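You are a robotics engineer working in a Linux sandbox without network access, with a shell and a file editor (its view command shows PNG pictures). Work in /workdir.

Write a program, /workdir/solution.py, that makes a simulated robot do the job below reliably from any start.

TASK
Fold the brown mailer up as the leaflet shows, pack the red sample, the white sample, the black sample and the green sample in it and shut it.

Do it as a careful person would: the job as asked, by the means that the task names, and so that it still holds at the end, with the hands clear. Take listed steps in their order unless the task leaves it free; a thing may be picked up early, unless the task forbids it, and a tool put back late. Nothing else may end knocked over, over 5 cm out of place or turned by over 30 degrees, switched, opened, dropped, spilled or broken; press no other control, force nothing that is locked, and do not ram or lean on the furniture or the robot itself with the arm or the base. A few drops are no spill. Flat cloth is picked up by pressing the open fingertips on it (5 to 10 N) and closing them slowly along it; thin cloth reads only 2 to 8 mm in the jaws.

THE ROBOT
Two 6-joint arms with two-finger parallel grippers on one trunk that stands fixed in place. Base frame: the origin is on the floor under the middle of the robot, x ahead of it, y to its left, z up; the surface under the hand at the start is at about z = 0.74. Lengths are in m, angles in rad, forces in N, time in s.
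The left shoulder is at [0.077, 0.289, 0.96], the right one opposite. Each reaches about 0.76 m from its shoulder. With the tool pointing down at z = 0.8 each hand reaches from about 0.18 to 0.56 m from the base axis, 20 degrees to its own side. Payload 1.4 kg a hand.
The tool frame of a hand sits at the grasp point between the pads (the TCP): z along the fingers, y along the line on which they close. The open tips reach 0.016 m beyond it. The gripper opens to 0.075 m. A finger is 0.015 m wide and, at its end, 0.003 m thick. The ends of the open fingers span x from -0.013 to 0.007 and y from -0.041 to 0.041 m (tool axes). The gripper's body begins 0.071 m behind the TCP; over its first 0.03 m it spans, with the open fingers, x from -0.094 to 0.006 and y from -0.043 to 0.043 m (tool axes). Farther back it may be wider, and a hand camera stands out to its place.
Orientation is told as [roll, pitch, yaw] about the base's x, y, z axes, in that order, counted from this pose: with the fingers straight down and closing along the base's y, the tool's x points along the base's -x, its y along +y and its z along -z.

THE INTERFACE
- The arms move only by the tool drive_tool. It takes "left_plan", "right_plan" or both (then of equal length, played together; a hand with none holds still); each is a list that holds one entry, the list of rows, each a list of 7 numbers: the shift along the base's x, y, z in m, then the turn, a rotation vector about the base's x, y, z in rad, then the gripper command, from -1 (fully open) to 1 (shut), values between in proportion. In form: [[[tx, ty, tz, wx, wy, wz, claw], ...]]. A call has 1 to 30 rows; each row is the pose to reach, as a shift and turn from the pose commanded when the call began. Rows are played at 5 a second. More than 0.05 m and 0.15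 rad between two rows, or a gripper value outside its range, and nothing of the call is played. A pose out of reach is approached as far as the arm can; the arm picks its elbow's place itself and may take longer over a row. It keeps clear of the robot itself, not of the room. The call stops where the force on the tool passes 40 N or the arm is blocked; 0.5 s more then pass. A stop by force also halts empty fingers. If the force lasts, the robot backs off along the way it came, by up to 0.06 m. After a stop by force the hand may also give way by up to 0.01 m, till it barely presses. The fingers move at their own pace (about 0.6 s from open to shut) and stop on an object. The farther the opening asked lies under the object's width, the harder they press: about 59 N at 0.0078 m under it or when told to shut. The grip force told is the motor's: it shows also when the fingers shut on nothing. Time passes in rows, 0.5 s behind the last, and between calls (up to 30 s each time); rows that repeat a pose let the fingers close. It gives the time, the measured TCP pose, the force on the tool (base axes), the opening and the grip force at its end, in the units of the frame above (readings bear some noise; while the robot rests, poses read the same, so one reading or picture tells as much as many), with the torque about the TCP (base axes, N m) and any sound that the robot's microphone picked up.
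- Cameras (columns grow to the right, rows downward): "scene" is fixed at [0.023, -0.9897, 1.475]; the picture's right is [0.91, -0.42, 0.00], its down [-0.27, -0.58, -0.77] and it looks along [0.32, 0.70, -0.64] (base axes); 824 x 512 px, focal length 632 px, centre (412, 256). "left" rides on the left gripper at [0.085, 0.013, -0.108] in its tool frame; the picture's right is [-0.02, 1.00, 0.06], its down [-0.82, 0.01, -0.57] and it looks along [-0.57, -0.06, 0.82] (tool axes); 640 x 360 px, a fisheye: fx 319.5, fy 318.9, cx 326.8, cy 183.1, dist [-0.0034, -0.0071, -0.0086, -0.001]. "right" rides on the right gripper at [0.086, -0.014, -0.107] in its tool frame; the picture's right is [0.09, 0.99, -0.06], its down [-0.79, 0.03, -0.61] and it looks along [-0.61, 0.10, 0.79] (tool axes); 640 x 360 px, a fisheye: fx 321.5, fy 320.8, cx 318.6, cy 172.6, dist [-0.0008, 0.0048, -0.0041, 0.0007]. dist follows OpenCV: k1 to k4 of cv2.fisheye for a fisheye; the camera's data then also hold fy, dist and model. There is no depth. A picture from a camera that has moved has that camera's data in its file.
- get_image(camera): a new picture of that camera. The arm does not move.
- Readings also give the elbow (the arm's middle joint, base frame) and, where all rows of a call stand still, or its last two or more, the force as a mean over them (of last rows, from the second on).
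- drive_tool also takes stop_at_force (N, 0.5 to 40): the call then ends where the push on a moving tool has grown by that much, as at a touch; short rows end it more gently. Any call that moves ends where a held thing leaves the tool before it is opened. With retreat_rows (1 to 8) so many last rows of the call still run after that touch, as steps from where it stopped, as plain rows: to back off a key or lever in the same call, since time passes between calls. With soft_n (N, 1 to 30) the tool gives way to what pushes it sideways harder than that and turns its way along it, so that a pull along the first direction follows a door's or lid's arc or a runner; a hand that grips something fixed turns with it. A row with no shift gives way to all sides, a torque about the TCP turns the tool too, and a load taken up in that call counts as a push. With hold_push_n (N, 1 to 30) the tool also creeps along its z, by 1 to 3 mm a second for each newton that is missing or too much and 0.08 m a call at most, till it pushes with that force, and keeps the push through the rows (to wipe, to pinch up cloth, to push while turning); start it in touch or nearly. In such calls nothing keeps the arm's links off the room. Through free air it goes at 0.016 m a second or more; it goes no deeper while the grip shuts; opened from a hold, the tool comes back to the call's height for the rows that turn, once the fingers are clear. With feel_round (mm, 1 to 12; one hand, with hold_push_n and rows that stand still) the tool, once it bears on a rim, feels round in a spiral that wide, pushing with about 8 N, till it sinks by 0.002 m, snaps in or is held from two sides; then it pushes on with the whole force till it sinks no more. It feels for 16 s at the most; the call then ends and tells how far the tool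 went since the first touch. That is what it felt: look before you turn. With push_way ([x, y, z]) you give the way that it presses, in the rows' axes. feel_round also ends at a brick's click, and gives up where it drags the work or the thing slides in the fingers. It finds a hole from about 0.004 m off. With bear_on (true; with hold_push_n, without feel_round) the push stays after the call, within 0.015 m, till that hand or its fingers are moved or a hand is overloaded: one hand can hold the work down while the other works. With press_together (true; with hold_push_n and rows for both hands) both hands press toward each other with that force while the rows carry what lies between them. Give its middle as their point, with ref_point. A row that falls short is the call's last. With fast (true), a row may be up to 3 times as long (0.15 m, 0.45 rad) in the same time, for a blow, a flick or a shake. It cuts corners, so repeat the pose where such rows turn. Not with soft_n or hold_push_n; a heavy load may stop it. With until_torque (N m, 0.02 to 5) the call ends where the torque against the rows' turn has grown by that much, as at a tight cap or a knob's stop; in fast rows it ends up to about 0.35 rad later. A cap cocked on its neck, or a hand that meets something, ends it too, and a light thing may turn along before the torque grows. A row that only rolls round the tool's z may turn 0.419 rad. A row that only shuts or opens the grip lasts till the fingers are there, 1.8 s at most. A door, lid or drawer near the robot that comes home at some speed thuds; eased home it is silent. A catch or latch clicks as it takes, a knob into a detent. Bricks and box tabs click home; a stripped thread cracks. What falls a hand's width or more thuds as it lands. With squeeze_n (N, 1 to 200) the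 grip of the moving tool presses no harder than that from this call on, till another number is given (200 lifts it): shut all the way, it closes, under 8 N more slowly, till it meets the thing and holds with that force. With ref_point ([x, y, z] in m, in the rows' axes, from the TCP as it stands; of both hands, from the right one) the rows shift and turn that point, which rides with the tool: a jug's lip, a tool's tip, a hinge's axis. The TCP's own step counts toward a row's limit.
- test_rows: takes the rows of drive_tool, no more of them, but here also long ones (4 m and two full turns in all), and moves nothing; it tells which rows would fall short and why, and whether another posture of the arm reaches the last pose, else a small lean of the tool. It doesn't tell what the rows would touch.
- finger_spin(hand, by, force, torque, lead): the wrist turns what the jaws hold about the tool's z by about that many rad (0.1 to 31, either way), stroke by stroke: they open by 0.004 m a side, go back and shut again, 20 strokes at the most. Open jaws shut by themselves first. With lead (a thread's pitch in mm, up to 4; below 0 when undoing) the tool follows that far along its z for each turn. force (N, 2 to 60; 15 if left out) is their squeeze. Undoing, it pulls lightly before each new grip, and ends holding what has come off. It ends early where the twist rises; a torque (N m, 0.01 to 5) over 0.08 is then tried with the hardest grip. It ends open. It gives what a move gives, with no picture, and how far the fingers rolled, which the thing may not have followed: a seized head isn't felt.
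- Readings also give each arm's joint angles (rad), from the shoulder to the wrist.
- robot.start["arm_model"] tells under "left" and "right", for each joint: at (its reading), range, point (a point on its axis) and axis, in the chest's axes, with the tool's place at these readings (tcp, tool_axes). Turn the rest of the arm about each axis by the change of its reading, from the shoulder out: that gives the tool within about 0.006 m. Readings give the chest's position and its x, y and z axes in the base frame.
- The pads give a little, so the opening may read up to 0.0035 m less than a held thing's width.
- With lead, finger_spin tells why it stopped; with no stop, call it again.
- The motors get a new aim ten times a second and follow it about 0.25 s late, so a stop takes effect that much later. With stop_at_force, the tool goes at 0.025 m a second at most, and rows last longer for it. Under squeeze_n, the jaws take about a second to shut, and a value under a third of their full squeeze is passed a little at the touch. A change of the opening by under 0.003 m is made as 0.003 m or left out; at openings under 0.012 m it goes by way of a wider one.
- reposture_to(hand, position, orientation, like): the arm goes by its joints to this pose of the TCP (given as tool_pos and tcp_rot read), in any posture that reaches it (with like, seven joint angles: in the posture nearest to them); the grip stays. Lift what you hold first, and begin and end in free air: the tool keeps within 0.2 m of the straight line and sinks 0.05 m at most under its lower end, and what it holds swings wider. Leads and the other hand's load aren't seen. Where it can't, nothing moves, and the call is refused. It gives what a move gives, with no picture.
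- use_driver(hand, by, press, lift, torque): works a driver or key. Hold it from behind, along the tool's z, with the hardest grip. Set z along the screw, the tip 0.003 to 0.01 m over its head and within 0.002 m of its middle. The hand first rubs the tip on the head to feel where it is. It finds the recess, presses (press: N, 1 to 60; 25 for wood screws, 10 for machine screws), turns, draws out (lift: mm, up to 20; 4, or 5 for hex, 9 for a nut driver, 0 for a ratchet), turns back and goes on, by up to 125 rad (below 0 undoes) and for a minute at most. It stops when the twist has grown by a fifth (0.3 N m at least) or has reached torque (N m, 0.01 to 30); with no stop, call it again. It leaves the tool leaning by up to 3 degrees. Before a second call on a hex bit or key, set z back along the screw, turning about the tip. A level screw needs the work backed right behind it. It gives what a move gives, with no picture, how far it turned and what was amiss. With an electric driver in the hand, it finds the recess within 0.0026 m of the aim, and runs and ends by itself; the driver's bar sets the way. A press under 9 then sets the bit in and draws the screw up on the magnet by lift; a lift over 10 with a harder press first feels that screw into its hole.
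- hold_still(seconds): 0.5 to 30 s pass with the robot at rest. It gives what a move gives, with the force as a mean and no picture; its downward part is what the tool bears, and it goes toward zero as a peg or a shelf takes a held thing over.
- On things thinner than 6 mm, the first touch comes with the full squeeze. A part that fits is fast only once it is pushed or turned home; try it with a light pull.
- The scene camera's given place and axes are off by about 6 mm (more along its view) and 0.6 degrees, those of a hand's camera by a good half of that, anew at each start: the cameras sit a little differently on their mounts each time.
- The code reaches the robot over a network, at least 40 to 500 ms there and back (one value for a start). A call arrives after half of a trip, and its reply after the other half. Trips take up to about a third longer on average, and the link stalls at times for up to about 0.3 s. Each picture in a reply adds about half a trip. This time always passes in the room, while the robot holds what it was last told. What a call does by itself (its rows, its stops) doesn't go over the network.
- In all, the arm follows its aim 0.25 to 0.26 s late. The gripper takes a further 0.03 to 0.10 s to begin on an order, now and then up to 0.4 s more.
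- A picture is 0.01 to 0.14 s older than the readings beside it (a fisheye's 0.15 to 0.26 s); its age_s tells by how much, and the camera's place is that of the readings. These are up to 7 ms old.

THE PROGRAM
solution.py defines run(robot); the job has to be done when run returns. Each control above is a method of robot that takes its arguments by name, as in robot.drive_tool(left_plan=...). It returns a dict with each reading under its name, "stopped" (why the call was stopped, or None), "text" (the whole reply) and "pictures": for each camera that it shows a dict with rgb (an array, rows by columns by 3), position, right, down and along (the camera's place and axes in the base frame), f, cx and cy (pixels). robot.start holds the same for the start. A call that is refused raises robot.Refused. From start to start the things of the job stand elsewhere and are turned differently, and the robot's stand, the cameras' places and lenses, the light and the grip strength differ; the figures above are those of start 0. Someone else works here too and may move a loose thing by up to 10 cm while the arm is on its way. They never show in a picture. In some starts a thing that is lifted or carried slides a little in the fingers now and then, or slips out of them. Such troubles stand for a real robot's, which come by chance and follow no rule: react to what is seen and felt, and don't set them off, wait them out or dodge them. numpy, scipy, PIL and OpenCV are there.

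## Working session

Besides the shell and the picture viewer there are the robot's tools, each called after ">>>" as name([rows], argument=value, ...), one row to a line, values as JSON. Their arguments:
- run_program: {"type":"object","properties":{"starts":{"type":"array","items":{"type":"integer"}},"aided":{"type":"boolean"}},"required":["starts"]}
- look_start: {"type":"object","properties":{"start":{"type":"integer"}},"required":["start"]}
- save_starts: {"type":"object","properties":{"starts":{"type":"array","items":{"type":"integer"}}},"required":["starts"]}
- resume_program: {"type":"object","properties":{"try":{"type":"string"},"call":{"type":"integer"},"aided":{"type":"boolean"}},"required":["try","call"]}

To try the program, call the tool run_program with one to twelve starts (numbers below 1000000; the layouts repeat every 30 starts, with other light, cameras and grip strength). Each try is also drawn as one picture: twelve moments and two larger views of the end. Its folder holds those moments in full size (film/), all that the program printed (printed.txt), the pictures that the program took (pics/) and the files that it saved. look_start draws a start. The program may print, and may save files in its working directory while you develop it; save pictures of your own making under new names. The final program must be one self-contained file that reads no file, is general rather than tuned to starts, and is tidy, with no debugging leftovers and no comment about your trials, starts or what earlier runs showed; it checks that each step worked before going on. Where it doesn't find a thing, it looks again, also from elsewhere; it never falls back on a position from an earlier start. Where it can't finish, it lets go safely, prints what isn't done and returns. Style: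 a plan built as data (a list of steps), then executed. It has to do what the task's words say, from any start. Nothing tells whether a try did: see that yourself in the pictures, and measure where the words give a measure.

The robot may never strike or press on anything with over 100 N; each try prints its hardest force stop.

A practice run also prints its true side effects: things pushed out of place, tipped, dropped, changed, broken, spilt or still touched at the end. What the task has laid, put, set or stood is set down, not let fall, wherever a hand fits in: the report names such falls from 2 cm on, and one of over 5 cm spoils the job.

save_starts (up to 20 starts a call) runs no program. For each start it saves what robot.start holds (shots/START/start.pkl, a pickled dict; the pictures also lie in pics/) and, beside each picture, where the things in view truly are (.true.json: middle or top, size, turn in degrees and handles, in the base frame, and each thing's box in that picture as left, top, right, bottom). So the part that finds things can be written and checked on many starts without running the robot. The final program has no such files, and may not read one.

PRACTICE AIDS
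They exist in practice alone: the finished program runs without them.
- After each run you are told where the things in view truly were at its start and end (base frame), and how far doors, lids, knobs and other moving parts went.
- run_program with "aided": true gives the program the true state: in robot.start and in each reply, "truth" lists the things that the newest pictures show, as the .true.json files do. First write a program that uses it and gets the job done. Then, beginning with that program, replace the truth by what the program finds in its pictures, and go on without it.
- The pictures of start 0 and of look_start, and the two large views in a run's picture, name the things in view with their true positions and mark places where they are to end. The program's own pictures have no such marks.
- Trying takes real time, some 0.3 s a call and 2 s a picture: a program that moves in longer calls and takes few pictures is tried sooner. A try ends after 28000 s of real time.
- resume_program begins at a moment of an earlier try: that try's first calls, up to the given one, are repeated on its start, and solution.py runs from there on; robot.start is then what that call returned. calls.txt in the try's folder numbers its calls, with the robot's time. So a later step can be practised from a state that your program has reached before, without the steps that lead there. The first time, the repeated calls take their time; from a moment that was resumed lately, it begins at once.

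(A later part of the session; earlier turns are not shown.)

>>> run_program(starts=[1,2,4,7,9,12,15,16,19,20,24,25], aided=true)

```text
start 1: the program ran to its end; ended at 19 s after 19 calls; force stops 0; side effects: none; picture: runs/049_start1/film.png
truly, at the start (base frame, m): brown mailer middle [0.304, 0.044, 0.739], turned -83.0 degrees; red sample middle [0.472, -0.157, 0.746], turned 152.0 degrees; brown mailer inside top [0.308, 0.044, 0.74], turned -83.0 degrees; white sample middle [0.412, -0.257, 0.746], turned 75.0 degrees; black sample middle [0.478, 0.32, 0.746], turned 55.0 degrees; green sample middle [0.326, 0.365, 0.746], turned -145.0 degrees; brown mailer left outer wall middle [0.288, 0.178, 0.739], turned to 0.0 degrees (shut 90.0, open 0.0); brown mailer left wall top middle [0.284, 0.212, 0.739], turned to 0.0 degrees (shut 90.0, open 0.0); brown mailer left inner wall middle [0.28, 0.246, 0.739], turned to 0.0 degrees (shut 90.0, open 0.0); brown mailer left back ear middle [0.383, 0.182, 0.739], turned to 0.0 degrees (shut 90.0, open 0.0); brown mailer right front ear middle [0.225, -0.095, 0.739], turned to -0.0 degrees (shut 90.0, open 0.0); brown mailer right outer wall middle [0.32, -0.09, 0.739], turned to 0.0 degrees (shut 90.0, open 0.0); brown mailer left front ear middle [0.195, 0.16, 0.739], turned to -0.0 degrees (shut 90.0, open 0.0); brown mailer front wall middle [0.209, 0.033, 0.739], turned to 0.0 degrees (shut 90.0, open 0.0); brown mailer right wall top middle [0.324, -0.125, 0.739], turned to 0.0 degrees (shut 90.0, open 0.0); brown mailer back wall middle [0.399, 0.055, 0.739], turned to -0.0 degrees (shut 90.0, open 0.0)
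truly, at the end (base frame, m): brown mailer middle [0.304, 0.044, 0.739], turned -83.0 degrees; red sample middle [0.472, -0.157, 0.746], turned 152.0 degrees; brown mailer inside top [0.308, 0.044, 0.74], turned -83.0 degrees; white sample middle [0.412, -0.257, 0.746], turned 75.0 degrees; black sample middle [0.478, 0.32, 0.746], turned 55.0 degrees; green sample middle [0.326, 0.365, 0.746], turned -145.0 degrees; brown mailer left back ear middle [0.383, 0.182, 0.739], turned to 0.0 degrees (shut 90.0, open 0.0); brown mailer right inner wall middle [0.328, -0.159, 0.739], turned to 0.0 degrees (shut 90.0, open 0.0); brown mailer right wall top middle [0.324, -0.125, 0.739], turned to 0.0 degrees (shut 90.0, open 0.0); brown mailer left outer wall middle [0.288, 0.178, 0.739], turned to 0.0 degrees (shut 90.0, open 0.0); brown mailer left lid wing middle [0.48, 0.181, 0.739], turned to 0.0 degrees (shut 90.0, open 0.0); brown mailer left wall top middle [0.284, 0.212, 0.739], turned to 0.0 degrees (shut 90.0, open 0.0); brown mailer right outer wall middle [0.32, -0.09, 0.739], turned to 0.0 degrees (shut 90.0, open 0.0); brown mailer left inner wall middle [0.28, 0.246, 0.739], turned to 0.0 degrees (shut 90.0, open 0.0); brown mailer right back ear middle [0.412, -0.073, 0.739], turned to 0.0 degrees (shut 90.0, open 0.0); brown mailer back wall middle [0.399, 0.055, 0.739], turned to -0.0 degrees (shut 90.0, open 0.0)
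truly, parts that move: brown mailer left outer wall turns from 90 (shut) to 0 (open) degrees: 0 at the start, 0 to 0 on the way, 0 at the end; brown mailer left wall top turns from 90 (shut) to 0 (open) degrees: 0 at the start, 0 to 0 on the way, 0 at the end; brown mailer left inner wall turns from 90 (shut) to 0 (open) degrees: 0 at the start, 0 to 0 on the way, 0 at the end; brown mailer left back ear turns from 90 (shut) to 0 (open) degrees: 0 at the start, 0 to 0 on the way, 0 at the end; brown mailer right front ear turns from 90 (shut) to 0 (open) degrees: -0 at the start, -0 to -0 on the way, -0 at the end; brown mailer right outer wall turns from 90 (shut) to 0 (open) degrees: 0 at the start, 0 to 0 on the way, 0 at the end; brown mailer left front ear turns from 90 (shut) to 0 (open) degrees: -0 at the start, -0 to -0 on the way, -0 at the end; brown mailer front wall turns from 90 (shut) to 0 (open) degrees: 0 at the start, 0 to 0 on the way, 0 at the end

start 2: the program ran to its end; ended at 17 s after 19 calls; force stops 0; side effects: none; picture: runs/049_start2/film.png
truly, at the start (base frame, m): brown mailer middle [0.415, 0.101, 0.742], turned -85.0 degrees; red sample middle [0.375, -0.302, 0.75], turned -40.0 degrees; brown mailer inside top [0.419, 0.101, 0.744], turned -85.0 degrees; white sample middle [0.49, -0.236, 0.75], turned -1.0 degrees; black sample middle [0.283, 0.386, 0.75], turned -99.0 degrees; green sample middle [0.414, 0.385, 0.75], turned 59.0 degrees; brown mailer left front ear middle [0.311, 0.221, 0.742], turned to -0.0 degrees (shut 90.0, open 0.0); brown mailer right front ear middle [0.331, -0.035, 0.742], turned to -0.0 degrees (shut 90.0, open 0.0); brown mailer left outer wall middle [0.404, 0.235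, 0.742], turned to 0.0 degrees (shut 90.0, open 0.0); brown mailer left wall top middle [0.402, 0.27, 0.742], turned to 0.0 degrees (shut 90.0, open 0.0); brown mailer right wall top middle [0.428, -0.069, 0.742], turned to 0.0 degrees (shut 90.0, open 0.0); brown mailer front wall middle [0.32, 0.093, 0.742], turned to 0.0 degrees (shut 90.0, open 0.0); brown mailer right inner wall middle [0.431, -0.103, 0.742], turned to 0.0 degrees (shut 90.0, open 0.0); brown mailer right outer wall middle [0.426, -0.034, 0.742], turned to 0.0 degrees (shut 90.0, open 0.0); brown mailer left inner wall middle [0.399, 0.304, 0.742], turned to 0.0 degrees (shut 90.0, open 0.0); brown mailer left back ear middle [0.499, 0.236, 0.742], turned to 0.0 degrees (shut 90.0, open 0.0)
truly, at the end (base frame, m): brown mailer middle [0.415, 0.101, 0.742], turned -85.0 degrees; red sample middle [0.375, -0.302, 0.75], turned -40.0 degrees; brown mailer inside top [0.419, 0.101, 0.744], turned -85.0 degrees; white sample middle [0.49, -0.236, 0.75], turned -1.0 degrees; black sample middle [0.283, 0.386, 0.75], turned -99.0 degrees; green sample middle [0.414, 0.385, 0.75], turned 59.0 degrees; brown mailer left outer wall middle [0.404, 0.235, 0.742], turned to 0.0 degrees (shut 90.0, open 0.0); brown mailer left front ear middle [0.311, 0.221, 0.742], turned to -0.0 degrees (shut 90.0, open 0.0); brown mailer left wall top middle [0.402, 0.27, 0.742], turned to 0.0 degrees (shut 90.0, open 0.0); brown mailer right inner wall middle [0.431, -0.103, 0.742], turned to 0.0 degrees (shut 90.0, open 0.0); brown mailer left inner wall middle [0.399, 0.304, 0.742], turned to 0.0 degrees (shut 90.0, open 0.0); brown mailer front wall middle [0.32, 0.093, 0.742], turned to 0.0 degrees (shut 90.0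, open 0.0); brown mailer left back ear middle [0.499, 0.236, 0.742], turned to 0.0 degrees (shut 90.0, open 0.0); brown mailer right wall top middle [0.428, -0.069, 0.742], turned to 0.0 degrees (shut 90.0, open 0.0); brown mailer back wall middle [0.51, 0.108, 0.742], turned to -0.0 degrees (shut 90.0, open 0.0); brown mailer right front ear middle [0.331, -0.035, 0.742], turned to -0.0 degrees (shut 90.0, open 0.0)
truly, parts that move: brown mailer left front ear turns from 90 (shut) to 0 (open) degrees: -0 at the start, -0 to -0 on the way, -0 at the end; brown mailer right front ear turns from 90 (shut) to 0 (open) degrees: -0 at the start, -0 to -0 on the way, -0 at the end; brown mailer left outer wall turns from 90 (shut) to 0 (open) degrees: 0 at the start, 0 to 0 on the way, 0 at the end; brown mailer left wall top turns from 90 (shut) to 0 (open) degrees: 0 at the start, 0 to 0 on the way, 0 at the end; brown mailer right wall top turns from 90 (shut) to 0 (open) degrees: 0 at the start, 0 to 0 on the way, 0 at the end; brown mailer front wall turns from 90 (shut) to 0 (open) degrees: 0 at the start, 0 to 0 on the way, 0 at the end; brown mailer right inner wall turns from 90 (shut) to 0 (open) degrees: 0 at the start, 0 to 0 on the way, 0 at the end; brown mailer right outer wall turns from 90 (shut) to 0 (open) degrees: 0 at the start, 0 to 0 on the way, 0 at the end

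start 4: the program ran to its end; ended at 18 s after 19 calls; force stops 0; side effects: none; picture: runs/049_start4/film.png
truly, at the start (base frame, m): brown mailer middle [0.285, 0.037, 0.732], turned -86.0 degrees; red sample middle [0.247, -0.27, 0.739], turned -11.0 degrees; brown mailer inside top [0.289, 0.037, 0.733], turned -86.0 degrees; white sample middle [0.402, -0.172, 0.739], turned -16.0 degrees; black sample middle [0.559, 0.238, 0.739], turned -161.0 degrees; green sample middle [0.372, 0.416, 0.739], turned -46.0 degrees; brown mailer left back ear middle [0.37, 0.171, 0.732], turned to 0.0 degrees (shut 90.0, open 0.0); brown mailer left wall top middle [0.274, 0.206, 0.732], turned to 0.0 degrees (shut 90.0, open 0.0); brown mailer right outer wall middle [0.293, -0.098, 0.732], turned to 0.0 degrees (shut 90.0, open 0.0); brown mailer left outer wall middle [0.276, 0.171, 0.732], turned to 0.0 degrees (shut 90.0, open 0.0); brown mailer left inner wall middle [0.272, 0.24, 0.732], turned to 0.0 degrees (shut 90.0, open 0.0); brown mailer right front ear middle [0.199, -0.098, 0.732], turned to -0.0 degrees (shut 90.0, open 0.0); brown mailer right wall top middle [0.295, -0.133, 0.732], turned to 0.0 degrees (shut 90.0, open 0.0); brown mailer right inner wall middle [0.297, -0.167, 0.732], turned to 0.0 degrees (shut 90.0, open 0.0); brown mailer left lid wing middle [0.468, 0.164, 0.732], turned to 0.0 degrees (shut 90.0, open 0.0); brown mailer front wall middle [0.189, 0.031, 0.732], turned to 0.0 degrees (shut 90.0, open 0.0)
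truly, at the end (base frame, m): brown mailer middle [0.285, 0.037, 0.732], turned -86.0 degrees; red sample middle [0.247, -0.27, 0.739], turned -11.0 degrees; brown mailer inside top [0.289, 0.037, 0.733], turned -86.0 degrees; white sample middle [0.402, -0.172, 0.739], turned -16.0 degrees; black sample middle [0.559, 0.238, 0.739], turned -161.0 degrees; green sample middle [0.372, 0.416, 0.739], turned -46.0 degrees; brown mailer left back ear middle [0.37, 0.171, 0.732], turned to 0.0 degrees (shut 90.0, open 0.0); brown mailer right inner wall middle [0.297, -0.167, 0.732], turned to 0.0 degrees (shut 90.0, open 0.0); brown mailer left lid wing middle [0.468, 0.164, 0.732], turned to 0.0 degrees (shut 90.0, open 0.0); brown mailer right wall top middle [0.295, -0.133, 0.732], turned to 0.0 degrees (shut 90.0, open 0.0); brown mailer left outer wall middle [0.276, 0.171, 0.732], turned to 0.0 degrees (shut 90.0, open 0.0); brown mailer left wall top middle [0.274, 0.206, 0.732], turned to 0.0 degrees (shut 90.0, open 0.0); brown mailer right back ear middle [0.387, -0.086, 0.732], turned to 0.0 degrees (shut 90.0, open 0.0); brown mailer left inner wall middle [0.272, 0.24, 0.732], turned to 0.0 degrees (shut 90.0, open 0.0); brown mailer right outer wall middle [0.293, -0.098, 0.732], turned to 0.0 degrees (shut 90.0, open 0.0); brown mailer back wall middle [0.38, 0.043, 0.732], turned to -0.0 degrees (shut 90.0, open 0.0)
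truly, parts that move: brown mailer left back ear turns from 90 (shut) to 0 (open) degrees: 0 at the start, 0 to 0 on the way, 0 at the end; brown mailer left wall top turns from 90 (shut) to 0 (open) degrees: 0 at the start, 0 to 0 on the way, 0 at the end; brown mailer right outer wall turns from 90 (shut) to 0 (open) degrees: 0 at the start, 0 to 0 on the way, 0 at the end; brown mailer left outer wall turns from 90 (shut) to 0 (open) degrees: 0 at the start, 0 to 0 on the way, 0 at the end; brown mailer left inner wall turns from 90 (shut) to 0 (open) degrees: 0 at the start, 0 to 0 on the way, 0 at the end; brown mailer right front ear turns from 90 (shut) to 0 (open) degrees: -0 at the start, -0 to -0 on the way, -0 at the end; brown mailer right wall top turns from 90 (shut) to 0 (open) degrees: 0 at the start, 0 to 0 on the way, 0 at the end; brown mailer right inner wall turns from 90 (shut) to 0 (open) degrees: 0 at the start, 0 to 0 on the way, 0 at the end

start 7: the program ran to its end; ended at 18 s after 19 calls; force stops 0; side effects: none; picture: runs/049_start7/film.png
truly, at the start (base frame, m): brown mailer middle [0.419, -0.027, 0.746], turned 30.0 degrees; red sample middle [0.522, 0.307, 0.754], turned 15.0 degrees; brown mailer inside top [0.417, -0.024, 0.748], turned 30.0 degrees; white sample middle [0.377, -0.329, 0.754], turned -123.0 degrees; black sample middle [0.479, -0.343, 0.754], turned 32.0 degrees; green sample middle [0.321, 0.362, 0.754], turned 27.0 degrees; brown mailer lid middle [0.325, 0.137, 0.746], turned to -0.0 degrees (shut 90.0, open 0.0); brown mailer back wall middle [0.371, 0.056, 0.746], turned to -0.0 degrees (shut 90.0, open 0.0); brown mailer left lid wing middle [0.224, 0.081, 0.746], turned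 to 0.0 degrees (shut 90.0, open 0.0); brown mailer tuck flap middle [0.28, 0.216, 0.746], turned to -0.0 degrees (shut 90.0, open 0.0); brown mailer left back ear middle [0.261, -0.009, 0.746], turned to 0.0 degrees (shut 90.0, open 0.0); brown mailer right lid wing middle [0.424, 0.196, 0.746], turned to 0.0 degrees (shut 90.0, open 0.0); brown mailer right back ear middle [0.484, 0.119, 0.746], turned to 0.0 degrees (shut 90.0, open 0.0); brown mailer left outer wall middle [0.302, -0.094, 0.746], turned to 0.0 degrees (shut 90.0, open 0.0); brown mailer left wall top middle [0.272, -0.112, 0.746], turned to 0.0 degrees (shut 90.0, open 0.0); brown mailer right outer wall middle [0.536, 0.04, 0.746], turned to 0.0 degrees (shut 90.0, open 0.0)
truly, at the end (base frame, m): brown mailer middle [0.419, -0.027, 0.746], turned 30.0 degrees; red sample middle [0.522, 0.307, 0.754], turned 15.0 degrees; brown mailer inside top [0.417, -0.024, 0.748], turned 30.0 degrees; white sample middle [0.377, -0.329, 0.754], turned -123.0 degrees; black sample middle [0.479, -0.343, 0.754], turned 32.0 degrees; green sample middle [0.321, 0.362, 0.754], turned 27.0 degrees; brown mailer right lid wing middle [0.424, 0.196, 0.746], turned to 0.0 degrees (shut 90.0, open 0.0); brown mailer left front ear middle [0.355, -0.173, 0.746], turned to -0.0 degrees (shut 90.0, open 0.0); brown mailer lid middle [0.325, 0.137, 0.746], turned to -0.0 degrees (shut 90.0, open 0.0); brown mailer tuck flap middle [0.28, 0.216, 0.746], turned to -0.0 degrees (shut 90.0, open 0.0); brown mailer front wall middle [0.467, -0.11, 0.746], turned to 0.0 degrees (shut 90.0, open 0.0); brown mailer right back ear middle [0.484, 0.119, 0.746], turned to 0.0 degrees (shut 90.0, open 0.0); brown mailer left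 outer wall middle [0.302, -0.094, 0.746], turned to 0.0 degrees (shut 90.0, open 0.0); brown mailer left wall top middle [0.272, -0.112, 0.746], turned to 0.0 degrees (shut 90.0, open 0.0); brown mailer back wall middle [0.371, 0.056, 0.746], turned to -0.0 degrees (shut 90.0, open 0.0); brown mailer left inner wall middle [0.242, -0.129, 0.746], turned to 0.0 degrees (shut 90.0, open 0.0)
truly, parts that move: brown mailer lid turns from 90 (shut) to 0 (open) degrees: -0 at the start, -0 to -0 on the way, -0 at the end; brown mailer back wall turns from 90 (shut) to 0 (open) degrees: -0 at the start, -0 to -0 on the way, -0 at the end; brown mailer left lid wing turns from 90 (shut) to 0 (open) degrees: 0 at the start, 0 to 0 on the way, 0 at the end; brown mailer tuck flap turns from 90 (shut) to 0 (open) degrees: -0 at the start, -0 to -0 on the way, -0 at the end; brown mailer left back ear turns from 90 (shut) to 0 (open) degrees: 0 at the start, 0 to 0 on the way, 0 at the end; brown mailer right lid wing turns from 90 (shut) to 0 (open) degrees: 0 at the start, 0 to 0 on the way, 0 at the end; brown mailer right back ear turns from 90 (shut) to 0 (open) degrees: 0 at the start, 0 to 0 on the way, 0 at the end; brown mailer left outer wall turns from 90 (shut) to 0 (open) degrees: 0 at the start, 0 to 0 on the way, 0 at the end

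start 9: the program ran to its end; ended at 16 s after 19 calls; force stops 0; side effects: none; picture: runs/049_start9/film.png
truly, at the start (base frame, m): brown mailer middle [0.505, 0.1, 0.741], turned 120.0 degrees; red sample middle [0.451, -0.322, 0.749], turned 121.0 degrees; brown mailer inside top [0.502, 0.098, 0.743], turned 120.0 degrees; white sample middle [0.582, 0.322, 0.749], turned 9.0 degrees; black sample middle [0.428, 0.502, 0.749], turned 165.0 degrees; green sample middle [0.423, -0.209, 0.749], turned 39.0 degrees; brown mailer left lid wing middle [0.396, -0.095, 0.741], turned to 0.0 degrees (shut 90.0, open 0.0); brown mailer tuck flap middle [0.262, -0.038, 0.741], turned to -0.0 degrees (shut 90.0, open 0.0); brown mailer lid middle [0.341, 0.006, 0.741], turned to 0.0 degrees (shut 90.0, open 0.0); brown mailer right back ear middle [0.36, 0.165, 0.741], turned to 0.0 degrees (shut 90.0, open 0.0); brown mailer right inner wall middle [0.405, 0.277, 0.741], turned to 0.0 degrees (shut 90.0, open 0.0); brown mailer right wall top middle [0.422, 0.248, 0.741], turned to 0.0 degrees (shut 90.0, open 0.0); brown mailer right outer wall middle [0.439, 0.217, 0.741], turned to 0.0 degrees (shut 90.0, open 0.0); brown mailer left back ear middle [0.487, -0.059, 0.741], turned to 0.0 degrees (shut 90.0, open 0.0); brown mailer right lid wing middle [0.283, 0.106, 0.741], turned to 0.0 degrees (shut 90.0, open 0.0); brown mailer back wall middle [0.422, 0.053, 0.741], turned to -0.0 degrees (shut 90.0, open 0.0)
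truly, at the end (base frame, m): brown mailer middle [0.505, 0.1, 0.741], turned 120.0 degrees; red sample middle [0.451, -0.322, 0.749], turned 121.0 degrees; brown mailer inside top [0.502, 0.098, 0.743], turned 120.0 degrees; white sample middle [0.582, 0.322, 0.749], turned 9.0 degrees; black sample middle [0.428, 0.502, 0.749], turned 165.0 degrees; green sample middle [0.423, -0.209, 0.749], turned 39.0 degrees; brown mailer right back ear middle [0.36, 0.165, 0.741], turned to 0.0 degrees (shut 90.0, open 0.0); brown mailer right outer wall middle [0.439, 0.217, 0.741], turned to 0.0 degrees (shut 90.0, open 0.0); brown mailer right wall top middle [0.422, 0.248, 0.741], turned to 0.0 degrees (shut 90.0, open 0.0); brown mailer right inner wall middle [0.405, 0.277, 0.741], turned to 0.0 degrees (shut 90.0, open 0.0); brown mailer left lid wing middle [0.396, -0.095, 0.741], turned to 0.0 degrees (shut 90.0, open 0.0); brown mailer right lid wing middle [0.283, 0.106, 0.741], turned to 0.0 degrees (shut 90.0, open 0.0); brown mailer right front ear middle [0.524, 0.258, 0.741], turned to -0.0 degrees (shut 90.0, open 0.0); brown mailer back wall middle [0.422, 0.053, 0.741], turned to -0.0 degrees (shut 90.0, open 0.0); brown mailer left back ear middle [0.487, -0.059, 0.741], turned to 0.0 degrees (shut 90.0, open 0.0); brown mailer lid middle [0.341, 0.006, 0.741], turned to 0.0 degrees (shut 90.0, open 0.0)
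truly, parts that move: brown mailer left lid wing turns from 90 (shut) to 0 (open) degrees: 0 at the start, 0 to 0 on the way, 0 at the end; brown mailer tuck flap turns from 90 (shut) to 0 (open) degrees: -0 at the start, -0 to -0 on the way, -0 at the end; brown mailer lid turns from 90 (shut) to 0 (open) degrees: 0 at the start, 0 to 0 on the way, 0 at the end; brown mailer right back ear turns from 90 (shut) to 0 (open) degrees: 0 at the start, 0 to 0 on the way, 0 at the end; brown mailer right inner wall turns from 90 (shut) to 0 (open) degrees: 0 at the start, 0 to 0 on the way, 0 at the end; brown mailer right wall top turns from 90 (shut) to 0 (open) degrees: 0 at the start, 0 to 0 on the way, 0 at the end; brown mailer right outer wall turns from 90 (shut) to 0 (open) degrees: 0 at the start, 0 to 0 on the way, 0 at the end; brown mailer left back ear turns from 90 (shut) to 0 (open) degrees: 0 at the start, 0 to 0 on the way, 0 at the end

start 12: the program ran to its end; ended at 21 s after 19 calls; force stops 0; side effects: none; picture: runs/049_start12/film.png
truly, at the start (base frame, m): brown mailer middle [0.407, 0.196, 0.741], turned -177.0 degrees; red sample middle [0.487, -0.194, 0.749], turned 51.0 degrees; brown mailer inside top [0.407, 0.192, 0.743], turned -177.0 degrees; white sample middle [0.37, 0.424, 0.749], turned -84.0 degrees; black sample middle [0.296, -0.168, 0.749], turned 29.0 degrees; green sample middle [0.489, 0.443, 0.749], turned 62.0 degrees; brown mailer right lid wing middle [0.3, 0.0, 0.741], turned to 0.0 degrees (shut 90.0, open 0.0); brown mailer right back ear middle [0.283, 0.096, 0.741], turned to 0.0 degrees (shut 90.0, open 0.0); brown mailer right front ear middle [0.274, 0.284, 0.741], turned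 to -0.0 degrees (shut 90.0, open 0.0); brown mailer lid middle [0.416, 0.006, 0.741], turned to 0.0 degrees (shut 90.0, open 0.0); brown mailer right outer wall middle [0.272, 0.19, 0.741], turned to -0.0 degrees (shut 90.0, open 0.0); brown mailer right wall top middle [0.237, 0.188, 0.741], turned to 0.0 degrees (shut 90.0, open 0.0); brown mailer back wall middle [0.411, 0.1, 0.741], turned to -0.0 degrees (shut 90.0, open 0.0); brown mailer right inner wall middle [0.203, 0.186, 0.741], turned to -0.0 degrees (shut 90.0, open 0.0); brown mailer tuck flap middle [0.42, -0.084, 0.741], turned to -0.0 degrees (shut 90.0, open 0.0); brown mailer front wall middle [0.403, 0.291, 0.741], turned to 0.0 degrees (shut 90.0, open 0.0)
truly, at the end (base frame, m): brown mailer middle [0.407, 0.196, 0.741], turned -177.0 degrees; red sample middle [0.487, -0.194, 0.749], turned 51.0 degrees; brown mailer inside top [0.407, 0.192, 0.743], turned -177.0 degrees; white sample middle [0.37, 0.424, 0.749], turned -84.0 degrees; black sample middle [0.296, -0.168, 0.749], turned 29.0 degrees; green sample middle [0.489, 0.443, 0.749], turned 62.0 degrees; brown mailer front wall middle [0.403, 0.291, 0.741], turned to 0.0 degrees (shut 90.0, open 0.0); brown mailer back wall middle [0.411, 0.1, 0.741], turned to -0.0 degrees (shut 90.0, open 0.0); brown mailer right outer wall middle [0.272, 0.19, 0.741], turned to -0.0 degrees (shut 90.0, open 0.0); brown mailer tuck flap middle [0.42, -0.084, 0.741], turned to -0.0 degrees (shut 90.0, open 0.0); brown mailer right front ear middle [0.274, 0.284, 0.741], turned to -0.0 degrees (shut 90.0, open 0.0); brown mailer right back ear middle [0.283, 0.096, 0.741], turned to 0.0 degrees (shut 90.0, open 0.0); brown mailer right wall top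 middle [0.237, 0.188, 0.741], turned to 0.0 degrees (shut 90.0, open 0.0); brown mailer left outer wall middle [0.542, 0.202, 0.741], turned to 0.0 degrees (shut 90.0, open 0.0); white spirit bottle middle [0.439, -0.428, 0.863], turned -147.0 degrees; brown mailer left front ear middle [0.531, 0.296, 0.741], turned to -0.0 degrees (shut 90.0, open 0.0)
truly, parts that move: brown mailer right lid wing turns from 90 (shut) to 0 (open) degrees: 0 at the start, 0 to 0 on the way, 0 at the end; brown mailer right back ear turns from 90 (shut) to 0 (open) degrees: 0 at the start, 0 to 0 on the way, 0 at the end; brown mailer right front ear turns from 90 (shut) to 0 (open) degrees: -0 at the start, -0 to -0 on the way, -0 at the end; brown mailer lid turns from 90 (shut) to 0 (open) degrees: 0 at the start, 0 to 0 on the way, 0 at the end; brown mailer right outer wall turns from 90 (shut) to 0 (open) degrees: -0 at the start, -0 to -0 on the way, -0 at the end; brown mailer right wall top turns from 90 (shut) to 0 (open) degrees: 0 at the start, 0 to 0 on the way, 0 at the end; brown mailer back wall turns from 90 (shut) to 0 (open) degrees: -0 at the start, -0 to -0 on the way, -0 at the end; brown mailer right inner wall turns from 90 (shut) to 0 (open) degrees: -0 at the start, -0 to -0 on the way, -0 at the end

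start 15: the program ran to its end; ended at 18 s after 19 calls; force stops 0; side effects: none; picture: runs/049_start15/film.png
truly, at the start (base frame, m): brown mailer middle [0.282, -0.006, 0.75], turned -98.0 degrees; red sample middle [0.395, -0.234, 0.757], turned 172.0 degrees; brown mailer inside top [0.286, -0.006, 0.751], turned -98.0 degrees; white sample middle [0.403, -0.384, 0.757], turned -145.0 degrees; black sample middle [0.498, 0.257, 0.757], turned -149.0 degrees; green sample middle [0.252, 0.331, 0.757], turned 80.0 degrees; brown mailer right back ear middle [0.358, -0.146, 0.75], turned to 0.0 degrees (shut 90.0, open 0.0); brown mailer right outer wall middle [0.264, -0.139, 0.75], turned to 0.0 degrees (shut 90.0, open 0.0); brown mailer left outer wall middle [0.301, 0.128, 0.75], turned to 0.0 degrees (shut 90.0, open 0.0); brown mailer right wall top middle [0.26, -0.174, 0.75], turned to 0.0 degrees (shut 90.0, open 0.0); brown mailer left wall top middle [0.305, 0.163, 0.75], turned to 0.0 degrees (shut 90.0, open 0.0); brown mailer right inner wall middle [0.255, -0.208, 0.75], turned to 0.0 degrees (shut 90.0, open 0.0); brown mailer left back ear middle [0.393, 0.109, 0.75], turned to 0.0 degrees (shut 90.0, open 0.0); brown mailer left inner wall middle [0.31, 0.197, 0.75], turned to 0.0 degrees (shut 90.0, open 0.0); brown mailer left front ear middle [0.206, 0.134, 0.75], turned to -0.0 degrees (shut 90.0, open 0.0); brown mailer back wall middle [0.377, -0.019, 0.75], turned to -0.0 degrees (shut 90.0, open 0.0)
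truly, at the end (base frame, m): brown mailer middle [0.282, -0.006, 0.75], turned -98.0 degrees; red sample middle [0.395, -0.234, 0.757], turned 172.0 degrees; brown mailer inside top [0.286, -0.006, 0.751], turned -98.0 degrees; white sample middle [0.403, -0.384, 0.757], turned -145.0 degrees; black sample middle [0.498, 0.257, 0.757], turned -149.0 degrees; green sample middle [0.252, 0.331, 0.757], turned 80.0 degrees; brown mailer right back ear middle [0.358, -0.146, 0.75], turned to 0.0 degrees (shut 90.0, open 0.0); brown mailer left inner wall middle [0.31, 0.197, 0.75], turned to 0.0 degrees (shut 90.0, open 0.0); brown mailer left wall top middle [0.305, 0.163, 0.75], turned to 0.0 degrees (shut 90.0, open 0.0); brown mailer right lid wing middle [0.456, -0.146, 0.75], turned to 0.0 degrees (shut 90.0, open 0.0); brown mailer left back ear middle [0.393, 0.109, 0.75], turned to 0.0 degrees (shut 90.0, open 0.0); brown mailer left outer wall middle [0.301, 0.128, 0.75], turned to 0.0 degrees (shut 90.0, open 0.0); brown mailer right wall top middle [0.26, -0.174, 0.75], turned to 0.0 degrees (shut 90.0, open 0.0); brown mailer right inner wall middle [0.255, -0.208, 0.75], turned to 0.0 degrees (shut 90.0, open 0.0); brown mailer right outer wall middle [0.264, -0.139, 0.75], turned to 0.0 degrees (shut 90.0, open 0.0); brown mailer left lid wing middle [0.487, 0.083, 0.75], turned to 0.0 degrees (shut 90.0, open 0.0)
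truly, parts that move: brown mailer right back ear turns from 90 (shut) to 0 (open) degrees: 0 at the start, 0 to 0 on the way, 0 at the end; brown mailer right outer wall turns from 90 (shut) to 0 (open) degrees: 0 at the start, 0 to 0 on the way, 0 at the end; brown mailer left outer wall turns from 90 (shut) to 0 (open) degrees: 0 at the start, 0 to 0 on the way, 0 at the end; brown mailer right wall top turns from 90 (shut) to 0 (open) degrees: 0 at the start, 0 to 0 on the way, 0 at the end; brown mailer left wall top turns from 90 (shut) to 0 (open) degrees: 0 at the start, 0 to 0 on the way, 0 at the end; brown mailer right inner wall turns from 90 (shut) to 0 (open) degrees: 0 at the start, 0 to 0 on the way, 0 at the end; brown mailer left back ear turns from 90 (shut) to 0 (open) degrees: 0 at the start, 0 to 0 on the way, 0 at the end; brown mailer left inner wall turns from 90 (shut) to 0 (open) degrees: 0 at the start, 0 to 0 on the way, 0 at the end

start 16: the program ran to its end; ended at 26 s after 19 calls; force stops 0; side effects: none; picture: runs/049_start16/film.png
truly, at the start (base frame, m): brown mailer middle [0.371, 0.135, 0.747], turned -84.0 degrees; red sample middle [0.418, 0.43, 0.754], turned 26.0 degrees; brown mailer inside top [0.375, 0.135, 0.748], turned -84.0 degrees; white sample middle [0.504, -0.138, 0.754], turned -66.0 degrees; black sample middle [0.584, 0.415, 0.754], turned -100.0 degrees; green sample middle [0.38, -0.239, 0.754], turned 178.0 degrees; brown mailer right front ear middle [0.291, -0.003, 0.747], turned to -0.0 degrees (shut 90.0, open 0.0); brown mailer right outer wall middle [0.385, 0.001, 0.747], turned to 0.0 degrees (shut 90.0, open 0.0); brown mailer right wall top middle [0.389,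 -0.034, 0.747], turned to 0.0 degrees (shut 90.0, open 0.0); brown mailer front wall middle [0.276, 0.125, 0.747], turned to 0.0 degrees (shut 90.0, open 0.0); brown mailer right inner wall middle [0.393, -0.068, 0.747], turned to 0.0 degrees (shut 90.0, open 0.0); brown mailer left front ear middle [0.264, 0.253, 0.747], turned to -0.0 degrees (shut 90.0, open 0.0); brown mailer left wall top middle [0.353, 0.304, 0.747], turned to 0.0 degrees (shut 90.0, open 0.0); brown mailer left outer wall middle [0.357, 0.269, 0.747], turned to 0.0 degrees (shut 90.0, open 0.0); brown mailer right back ear middle [0.478, 0.017, 0.747], turned to 0.0 degrees (shut 90.0, open 0.0); brown mailer left inner wall middle [0.35, 0.338, 0.747], turned to 0.0 degrees (shut 90.0, open 0.0)
truly, at the end (base frame, m): brown mailer middle [0.371, 0.135, 0.747], turned -84.0 degrees; red sample middle [0.418, 0.43, 0.754], turned 26.0 degrees; brown mailer inside top [0.375, 0.135, 0.748], turned -84.0 degrees; white sample middle [0.504, -0.138, 0.754], turned -66.0 degrees; black sample middle [0.584, 0.415, 0.754], turned -100.0 degrees; green sample middle [0.38, -0.239, 0.754], turned 178.0 degrees; brown mailer left outer wall middle [0.357, 0.269, 0.747], turned to 0.0 degrees (shut 90.0, open 0.0); brown mailer back wall middle [0.466, 0.145, 0.747], turned to -0.0 degrees (shut 90.0, open 0.0); brown mailer left back ear middle [0.451, 0.273, 0.747], turned to 0.0 degrees (shut 90.0, open 0.0); brown mailer left wall top middle [0.353, 0.304, 0.747], turned to 0.0 degrees (shut 90.0, open 0.0); brown mailer right inner wall middle [0.393, -0.068, 0.747], turned to 0.0 degrees (shut 90.0, open 0.0); brown mailer front wall middle [0.276, 0.125, 0.747], turned to 0.0 degrees (shut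 90.0, open 0.0); brown mailer left front ear middle [0.264, 0.253, 0.747], turned to -0.0 degrees (shut 90.0, open 0.0); brown mailer left inner wall middle [0.35, 0.338, 0.747], turned to 0.0 degrees (shut 90.0, open 0.0); brown mailer right wall top middle [0.389, -0.034, 0.747], turned to 0.0 degrees (shut 90.0, open 0.0); white spirit bottle middle [0.546, -0.373, 0.869], turned 167.0 degrees
truly, parts that move: brown mailer right front ear turns from 90 (shut) to 0 (open) degrees: -0 at the start, -0 to -0 on the way, -0 at the end; brown mailer right outer wall turns from 90 (shut) to 0 (open) degrees: 0 at the start, 0 to 0 on the way, 0 at the end; brown mailer right wall top turns from 90 (shut) to 0 (open) degrees: 0 at the start, 0 to 0 on the way, 0 at the end; brown mailer front wall turns from 90 (shut) to 0 (open) degrees: 0 at the start, 0 to 0 on the way, 0 at the end; brown mailer right inner wall turns from 90 (shut) to 0 (open) degrees: 0 at the start, 0 to 0 on the way, 0 at the end; brown mailer left front ear turns from 90 (shut) to 0 (open) degrees: -0 at the start, -0 to -0 on the way, -0 at the end; brown mailer left wall top turns from 90 (shut) to 0 (open) degrees: 0 at the start, 0 to 0 on the way, 0 at the end; brown mailer left outer wall turns from 90 (shut) to 0 (open) degrees: 0 at the start, 0 to 0 on the way, 0 at the end

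start 19: the program ran to its end; ended at 26 s after 19 calls; force stops 0; side effects: none; picture: runs/049_start19/film.png
truly, at the start (base frame, m): brown mailer middle [0.429, -0.001, 0.748], turned 113.0 degrees; red sample middle [0.403, -0.381, 0.755], turned 12.0 degrees; brown mailer inside top [0.425, -0.003, 0.749], turned 113.0 degrees; white sample middle [0.63, 0.14, 0.755], turned 139.0 degrees; black sample middle [0.37, 0.282, 0.755], turned 146.0 degrees; green sample middle [0.347, -0.462, 0.755], turned 26.0 degrees; brown mailer left lid wing middle [0.299, -0.183, 0.748], turned to 0.0 degrees (shut 90.0, open 0.0); brown mailer left back ear middle [0.393, -0.157, 0.748], turned to 0.0 degrees (shut 90.0, open 0.0); brown mailer lid middle [0.255, -0.076, 0.748], turned to -0.0 degrees (shut 90.0, open 0.0); brown mailer tuck flap middle [0.172, -0.112, 0.748], turned to -0.0 degrees (shut 90.0, open 0.0); brown mailer back wall middle [0.341, -0.039, 0.748], turned to -0.0 degrees (shut 90.0, open 0.0); brown mailer left outer wall middle [0.482, -0.125, 0.748], turned to 0.0 degrees (shut 90.0, open 0.0); brown mailer left wall top middle [0.496, -0.157, 0.748], turned to 0.0 degrees (shut 90.0, open 0.0); brown mailer left inner wall middle [0.51, -0.189, 0.748], turned to 0.0 degrees (shut 90.0, open 0.0); brown mailer right lid wing middle [0.208, 0.029, 0.748], turned to 0.0 degrees (shut 90.0, open 0.0); brown mailer right back ear middle [0.291, 0.079, 0.748], turned to 0.0 degrees (shut 90.0, open 0.0)
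truly, at the end (base frame, m): brown mailer middle [0.429, -0.001, 0.748], turned 113.0 degrees; red sample middle [0.403, -0.381, 0.755], turned 12.0 degrees; brown mailer inside top [0.425, -0.003, 0.749], turned 113.0 degrees; white sample middle [0.63, 0.14, 0.755], turned 139.0 degrees; black sample middle [0.37, 0.282, 0.755], turned 146.0 degrees; green sample middle [0.347, -0.462, 0.755], turned 26.0 degrees; brown mailer right inner wall middle [0.348, 0.186, 0.748], turned to 0.0 degrees (shut 90.0, open 0.0); brown mailer right wall top middle [0.361, 0.155, 0.748], turned to 0.0 degrees (shut 90.0, open 0.0); brown mailer left back ear middle [0.393, -0.157, 0.748], turned to 0.0 degrees (shut 90.0, open 0.0); brown mailer right outer wall middle [0.375, 0.123, 0.748], turned to 0.0 degrees (shut 90.0, open 0.0); brown mailer left lid wing middle [0.299, -0.183, 0.748], turned to 0.0 degrees (shut 90.0, open 0.0); brown mailer right front ear middle [0.464, 0.154, 0.748], turned to -0.0 degrees (shut 90.0, open 0.0); brown mailer left wall top middle [0.496, -0.157, 0.748], turned to 0.0 degrees (shut 90.0, open 0.0); brown mailer left outer wall middle [0.482, -0.125, 0.748], turned to 0.0 degrees (shut 90.0, open 0.0); brown mailer left inner wall middle [0.51, -0.189, 0.748], turned to 0.0 degrees (shut 90.0, open 0.0); brown mailer right back ear middle [0.291, 0.079, 0.748], turned to 0.0 degrees (shut 90.0, open 0.0)
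truly, parts that move: brown mailer left lid wing turns from 90 (shut) to 0 (open) degrees: 0 at the start, 0 to 0 on the way, 0 at the end; brown mailer left back ear turns from 90 (shut) to 0 (open) degrees: 0 at the start, 0 to 0 on the way, 0 at the end; brown mailer lid turns from 90 (shut) to 0 (open) degrees: -0 at the start, -0 to -0 on the way, -0 at the end; brown mailer tuck flap turns from 90 (shut) to 0 (open) degrees: -0 at the start, -0 to -0 on the way, -0 at the end; brown mailer back wall turns from 90 (shut) to 0 (open) degrees: -0 at the start, -0 to -0 on the way, -0 at the end; brown mailer left outer wall turns from 90 (shut) to 0 (open) degrees: 0 at the start, 0 to 0 on the way, 0 at the end; brown mailer left wall top turns from 90 (shut) to 0 (open) degrees: 0 at the start, 0 to 0 on the way, 0 at the end; brown mailer left inner wall turns from 90 (shut) to 0 (open) degrees: 0 at the start, 0 to 0 on the way, 0 at the end

start 20: the program ran to its end; ended at 22 s after 19 calls; force stops 0; side effects: none; picture: runs/049_start20/film.png
truly, at the start (base frame, m): brown mailer middle [0.36, -0.091, 0.732], turned -94.0 degrees; red sample middle [0.654, 0.041, 0.739], turned 7.0 degrees; brown mailer inside top [0.364, -0.092, 0.733], turned -94.0 degrees; white sample middle [0.482, -0.351, 0.739], turned -74.0 degrees; black sample middle [0.443, -0.503, 0.739], turned 165.0 degrees; green sample middle [0.549, 0.252, 0.739], turned -143.0 degrees; white spirit bottle middle [0.37, -0.67, 0.853], turned -7.0 degrees; brown mailer right inner wall middle [0.347, -0.295, 0.732], turned to 0.0 degrees (shut 90.0, open 0.0); brown mailer right wall top middle [0.349, -0.261, 0.732], turned to 0.0 degrees (shut 90.0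, open 0.0); brown mailer right front ear middle [0.258, -0.214, 0.732], turned to -0.0 degrees (shut 90.0, open 0.0); brown mailer left inner wall middle [0.373, 0.112, 0.732], turned to 0.0 degrees (shut 90.0, open 0.0); brown mailer right outer wall middle [0.351, -0.226, 0.732], turned to 0.0 degrees (shut 90.0, open 0.0); brown mailer left wall top middle [0.371, 0.078, 0.732], turned to 0.0 degrees (shut 90.0, open 0.0); brown mailer right back ear middle [0.446, -0.226, 0.732], turned to 0.0 degrees (shut 90.0, open 0.0)
truly, at the end (base frame, m): brown mailer middle [0.36, -0.091, 0.732], turned -94.0 degrees; red sample middle [0.654, 0.041, 0.739], turned 7.0 degrees; brown mailer inside top [0.364, -0.092, 0.733], turned -94.0 degrees; white sample middle [0.482, -0.351, 0.739], turned -74.0 degrees; black sample middle [0.443, -0.503, 0.739], turned 165.0 degrees; green sample middle [0.549, 0.252, 0.739], turned -143.0 degrees; brown mailer right outer wall middle [0.351, -0.226, 0.732], turned to 0.0 degrees (shut 90.0, open 0.0); brown mailer right wall top middle [0.349, -0.261, 0.732], turned to 0.0 degrees (shut 90.0, open 0.0); brown mailer right back ear middle [0.446, -0.226, 0.732], turned to 0.0 degrees (shut 90.0, open 0.0); brown mailer left inner wall middle [0.373, 0.112, 0.732], turned to 0.0 degrees (shut 90.0, open 0.0); brown mailer right inner wall middle [0.347, -0.295, 0.732], turned to 0.0 degrees (shut 90.0, open 0.0); brown mailer left wall top middle [0.371, 0.078, 0.732], turned to 0.0 degrees (shut 90.0, open 0.0); brown mailer right front ear middle [0.258, -0.214, 0.732], turned to -0.0 degrees (shut 90.0, open 0.0); brown mailer back wall middle [0.456, -0.097, 0.732], turned to -0.0 degrees (shut 90.0, open 0.0); brown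 mailer left outer wall middle [0.369, 0.043, 0.732], turned to 0.0 degrees (shut 90.0, open 0.0); brown mailer right lid wing middle [0.543, -0.219, 0.732], turned to 0.0 degrees (shut 90.0, open 0.0)
truly, parts that move: brown mailer right inner wall turns from 90 (shut) to 0 (open) degrees: 0 at the start, 0 to 0 on the way, 0 at the end; brown mailer right wall top turns from 90 (shut) to 0 (open) degrees: 0 at the start, 0 to 0 on the way, 0 at the end; brown mailer right front ear turns from 90 (shut) to 0 (open) degrees: -0 at the start, -0 to -0 on the way, -0 at the end; brown mailer left inner wall turns from 90 (shut) to 0 (open) degrees: 0 at the start, 0 to 0 on the way, 0 at the end; brown mailer right outer wall turns from 90 (shut) to 0 (open) degrees: 0 at the start, 0 to 0 on the way, 0 at the end; brown mailer left wall top turns from 90 (shut) to 0 (open) degrees: 0 at the start, 0 to 0 on the way, 0 at the end; brown mailer right back ear turns from 90 (shut) to 0 (open) degrees: 0 at the start, 0 to 0 on the way, 0 at the end; brown mailer front wall turns from 90 (shut) to 0 (open) degrees: 0 at the start, 0 to 0 on the way, 0 at the end

start 24: the program ran to its end; ended at 18 s after 19 calls; force stops 0; side effects: none; picture: runs/049_start24/film.png
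truly, at the start (base frame, m): brown mailer middle [0.372, 0.151, 0.738], turned -93.0 degrees; red sample middle [0.58, 0.446, 0.746], turned 89.0 degrees; brown mailer inside top [0.376, 0.15, 0.74], turned -93.0 degrees; white sample middle [0.516, -0.102, 0.746], turned 59.0 degrees; black sample middle [0.414, -0.187, 0.746], turned 12.0 degrees; green sample middle [0.313, 0.452, 0.746], turned 160.0 degrees; brown mailer right front ear middle [0.272, 0.026, 0.738], turned to -0.0 degrees (shut 90.0, open 0.0); brown mailer left wall top middle [0.38, 0.32, 0.738], turned to 0.0 degrees (shut 90.0, open 0.0); brown mailer left inner wall middle [0.382, 0.355, 0.738], turned to 0.0 degrees (shut 90.0, open 0.0); brown mailer left front ear middle [0.284, 0.283, 0.738], turned to -0.0 degrees (shut 90.0, open 0.0); brown mailer left outer wall middle [0.378, 0.285, 0.738], turned to 0.0 degrees (shut 90.0, open 0.0); brown mailer right inner wall middle [0.363, -0.053, 0.738], turned to 0.0 degrees (shut 90.0, open 0.0); brown mailer right wall top middle [0.365, -0.019, 0.738], turned to 0.0 degrees (shut 90.0, open 0.0); brown mailer right outer wall middle [0.366, 0.016, 0.738], turned to 0.0 degrees (shut 90.0, open 0.0); brown mailer left back ear middle [0.472, 0.275, 0.738], turned to 0.0 degrees (shut 90.0, open 0.0); brown mailer front wall middle [0.277, 0.155, 0.738], turned to 0.0 degrees (shut 90.0, open 0.0)
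truly, at the end (base frame, m): brown mailer middle [0.372, 0.151, 0.738], turned -93.0 degrees; red sample middle [0.58, 0.446, 0.746], turned 89.0 degrees; brown mailer inside top [0.376, 0.15, 0.74], turned -93.0 degrees; white sample middle [0.516, -0.102, 0.746], turned 59.0 degrees; black sample middle [0.414, -0.187, 0.746], turned 12.0 degrees; green sample middle [0.313, 0.452, 0.746], turned 160.0 degrees; brown mailer left outer wall middle [0.378, 0.285, 0.738], turned to 0.0 degrees (shut 90.0, open 0.0); brown mailer back wall middle [0.468, 0.146, 0.738], turned to -0.0 degrees (shut 90.0, open 0.0); brown mailer front wall middle [0.277, 0.155, 0.738], turned to 0.0 degrees (shut 90.0, open 0.0); brown mailer left back ear middle [0.472, 0.275, 0.738], turned to 0.0 degrees (shut 90.0, open 0.0); brown mailer left wall top middle [0.38, 0.32, 0.738], turned to 0.0 degrees (shut 90.0, open 0.0); brown mailer left front ear middle [0.284, 0.283, 0.738], turned to -0.0 degrees (shut 90.0, open 0.0); brown mailer right inner wall middle [0.363, -0.053, 0.738], turned to 0.0 degrees (shut 90.0, open 0.0); brown mailer left inner wall middle [0.382, 0.355, 0.738], turned to 0.0 degrees (shut 90.0, open 0.0); wood stain tin middle [0.383, -0.417, 0.796], turned 2.0 degrees; brown mailer right wall top middle [0.365, -0.019, 0.738], turned to 0.0 degrees (shut 90.0, open 0.0)
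truly, parts that move: brown mailer right front ear turns from 90 (shut) to 0 (open) degrees: -0 at the start, -0 to -0 on the way, -0 at the end; brown mailer left wall top turns from 90 (shut) to 0 (open) degrees: 0 at the start, 0 to 0 on the way, 0 at the end; brown mailer left inner wall turns from 90 (shut) to 0 (open) degrees: 0 at the start, 0 to 0 on the way, 0 at the end; brown mailer left front ear turns from 90 (shut) to 0 (open) degrees: -0 at the start, -0 to -0 on the way, -0 at the end; brown mailer left outer wall turns from 90 (shut) to 0 (open) degrees: 0 at the start, 0 to 0 on the way, 0 at the end; brown mailer right inner wall turns from 90 (shut) to 0 (open) degrees: 0 at the start, 0 to 0 on the way, 0 at the end; brown mailer right wall top turns from 90 (shut) to 0 (open) degrees: 0 at the start, 0 to 0 on the way, 0 at the end; brown mailer right outer wall turns from 90 (shut) to 0 (open) degrees: 0 at the start, 0 to 0 on the way, 0 at the end

start 25: the program ran to its end; ended at 26 s after 19 calls; force stops 0; side effects: none; picture: runs/049_start25/film.png
truly, at the start (base frame, m): brown mailer middle [0.404, 0.026, 0.739], turned -59.0 degrees; red sample middle [0.368, -0.313, 0.747], turned -40.0 degrees; brown mailer inside top [0.407, 0.029, 0.741], turned -59.0 degrees; white sample middle [0.414, 0.471, 0.747], turned -147.0 degrees; black sample middle [0.499, 0.374, 0.747], turned -89.0 degrees; green sample middle [0.516, -0.257, 0.747], turned 64.0 degrees; brown mailer front wall middle [0.322, -0.023, 0.739], turned to 0.0 degrees (shut 90.0, open 0.0); brown mailer right front ear middle [0.39, -0.132, 0.739], turned to -0.0 degrees (shut 90.0, open 0.0); brown mailer left outer wall middle [0.333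, 0.142, 0.739], turned to 0.0 degrees (shut 90.0, open 0.0); brown mailer left wall top middle [0.315, 0.171, 0.739], turned to 0.0 degrees (shut 90.0, open 0.0); brown mailer left inner wall middle [0.297, 0.201, 0.739], turned to 0.0 degrees (shut 90.0, open 0.0); brown mailer left front ear middle [0.256, 0.087, 0.739], turned to -0.0 degrees (shut 90.0, open 0.0); brown mailer right outer wall middle [0.474, -0.089, 0.739], turned to 0.0 degrees (shut 90.0, open 0.0); brown mailer left back ear middle [0.417, 0.185, 0.739], turned to 0.0 degrees (shut 90.0, open 0.0); brown mailer right wall top middle [0.492, -0.119, 0.739], turned to 0.0 degrees (shut 90.0, open 0.0); brown mailer right inner wall middle [0.51, -0.148, 0.739], turned to 0.0 degrees (shut 90.0, open 0.0)
truly, at the end (base frame, m): brown mailer middle [0.404, 0.026, 0.739], turned -59.0 degrees; red sample middle [0.368, -0.313, 0.747], turned -40.0 degrees; brown mailer inside top [0.407, 0.029, 0.741], turned -59.0 degrees; white sample middle [0.414, 0.471, 0.747], turned -147.0 degrees; black sample middle [0.499, 0.374, 0.747], turned -89.0 degrees; green sample middle [0.516, -0.257, 0.747], turned 64.0 degrees; brown mailer left back ear middle [0.417, 0.185, 0.739], turned to 0.0 degrees (shut 90.0, open 0.0); brown mailer left wall top middle [0.315, 0.171, 0.739], turned to 0.0 degrees (shut 90.0, open 0.0); brown mailer right front ear middle [0.39, -0.132, 0.739], turned to -0.0 degrees (shut 90.0, open 0.0); brown mailer left outer wall middle [0.333, 0.142, 0.739], turned to 0.0 degrees (shut 90.0, open 0.0); brown mailer left inner wall middle [0.297, 0.201, 0.739], turned to 0.0 degrees (shut 90.0, open 0.0); brown mailer left lid wing middle [0.506, 0.224, 0.739], turned to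 0.0 degrees (shut 90.0, open 0.0); brown mailer right wall top middle [0.492, -0.119, 0.739], turned to 0.0 degrees (shut 90.0, open 0.0); brown mailer right inner wall middle [0.51, -0.148, 0.739], turned to 0.0 degrees (shut 90.0, open 0.0); brown mailer right outer wall middle [0.474, -0.089, 0.739], turned to 0.0 degrees (shut 90.0, open 0.0); brown mailer back wall middle [0.485, 0.076, 0.739], turned to -0.0 degrees (shut 90.0, open 0.0)
truly, parts that move: brown mailer front wall turns from 90 (shut) to 0 (open) degrees: 0 at the start, 0 to 0 on the way, 0 at the end; brown mailer right front ear turns from 90 (shut) to 0 (open) degrees: -0 at the start, -0 to -0 on the way, -0 at the end; brown mailer left outer wall turns from 90 (shut) to 0 (open) degrees: 0 at the start, 0 to 0 on the way, 0 at the end; brown mailer left wall top turns from 90 (shut) to 0 (open) degrees: 0 at the start, 0 to 0 on the way, 0 at the end; brown mailer left inner wall turns from 90 (shut) to 0 (open) degrees: 0 at the start, 0 to 0 on the way, 0 at the end; brown mailer left front ear turns from 90 (shut) to 0 (open) degrees: -0 at the start, -0 to -0 on the way, -0 at the end; brown mailer right outer wall turns from 90 (shut) to 0 (open) degrees: 0 at the start, 0 to 0 on the way, 0 at the end; brown mailer left back ear turns from 90 (shut) to 0 (open) degrees: 0 at the start, 0 to 0 on the way, 0 at the end
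```

```bash
cd /workdir && python - <<'E'
import cv2,numpy as np,glob
out=[]
for s in (1,2,4,7,9,12,15,16,19,20,24,25):
    r=[]
    for h in ('left','right'):
        f=sorted(glob.glob(f'runs/049_start{s}/pics/0*_{h}.png'))[1]
        im=np.ascontiguousarray(cv2.resize(cv2.imread(f),(480,270),interpolation=cv2.INTER_AREA)[::-1,::-1]); cv2.putText(im,f'{s}{h[0]}',(5,260),0,.7,(0,255,255),2); r.append(im)
    out.append(np.hstack(r))
cv2.imwrite('tmp/a.png',np.vstack([np.hstack(out[i:i+2]) for i in range(0,12,2)]))
E
```

```text
(no output)
```

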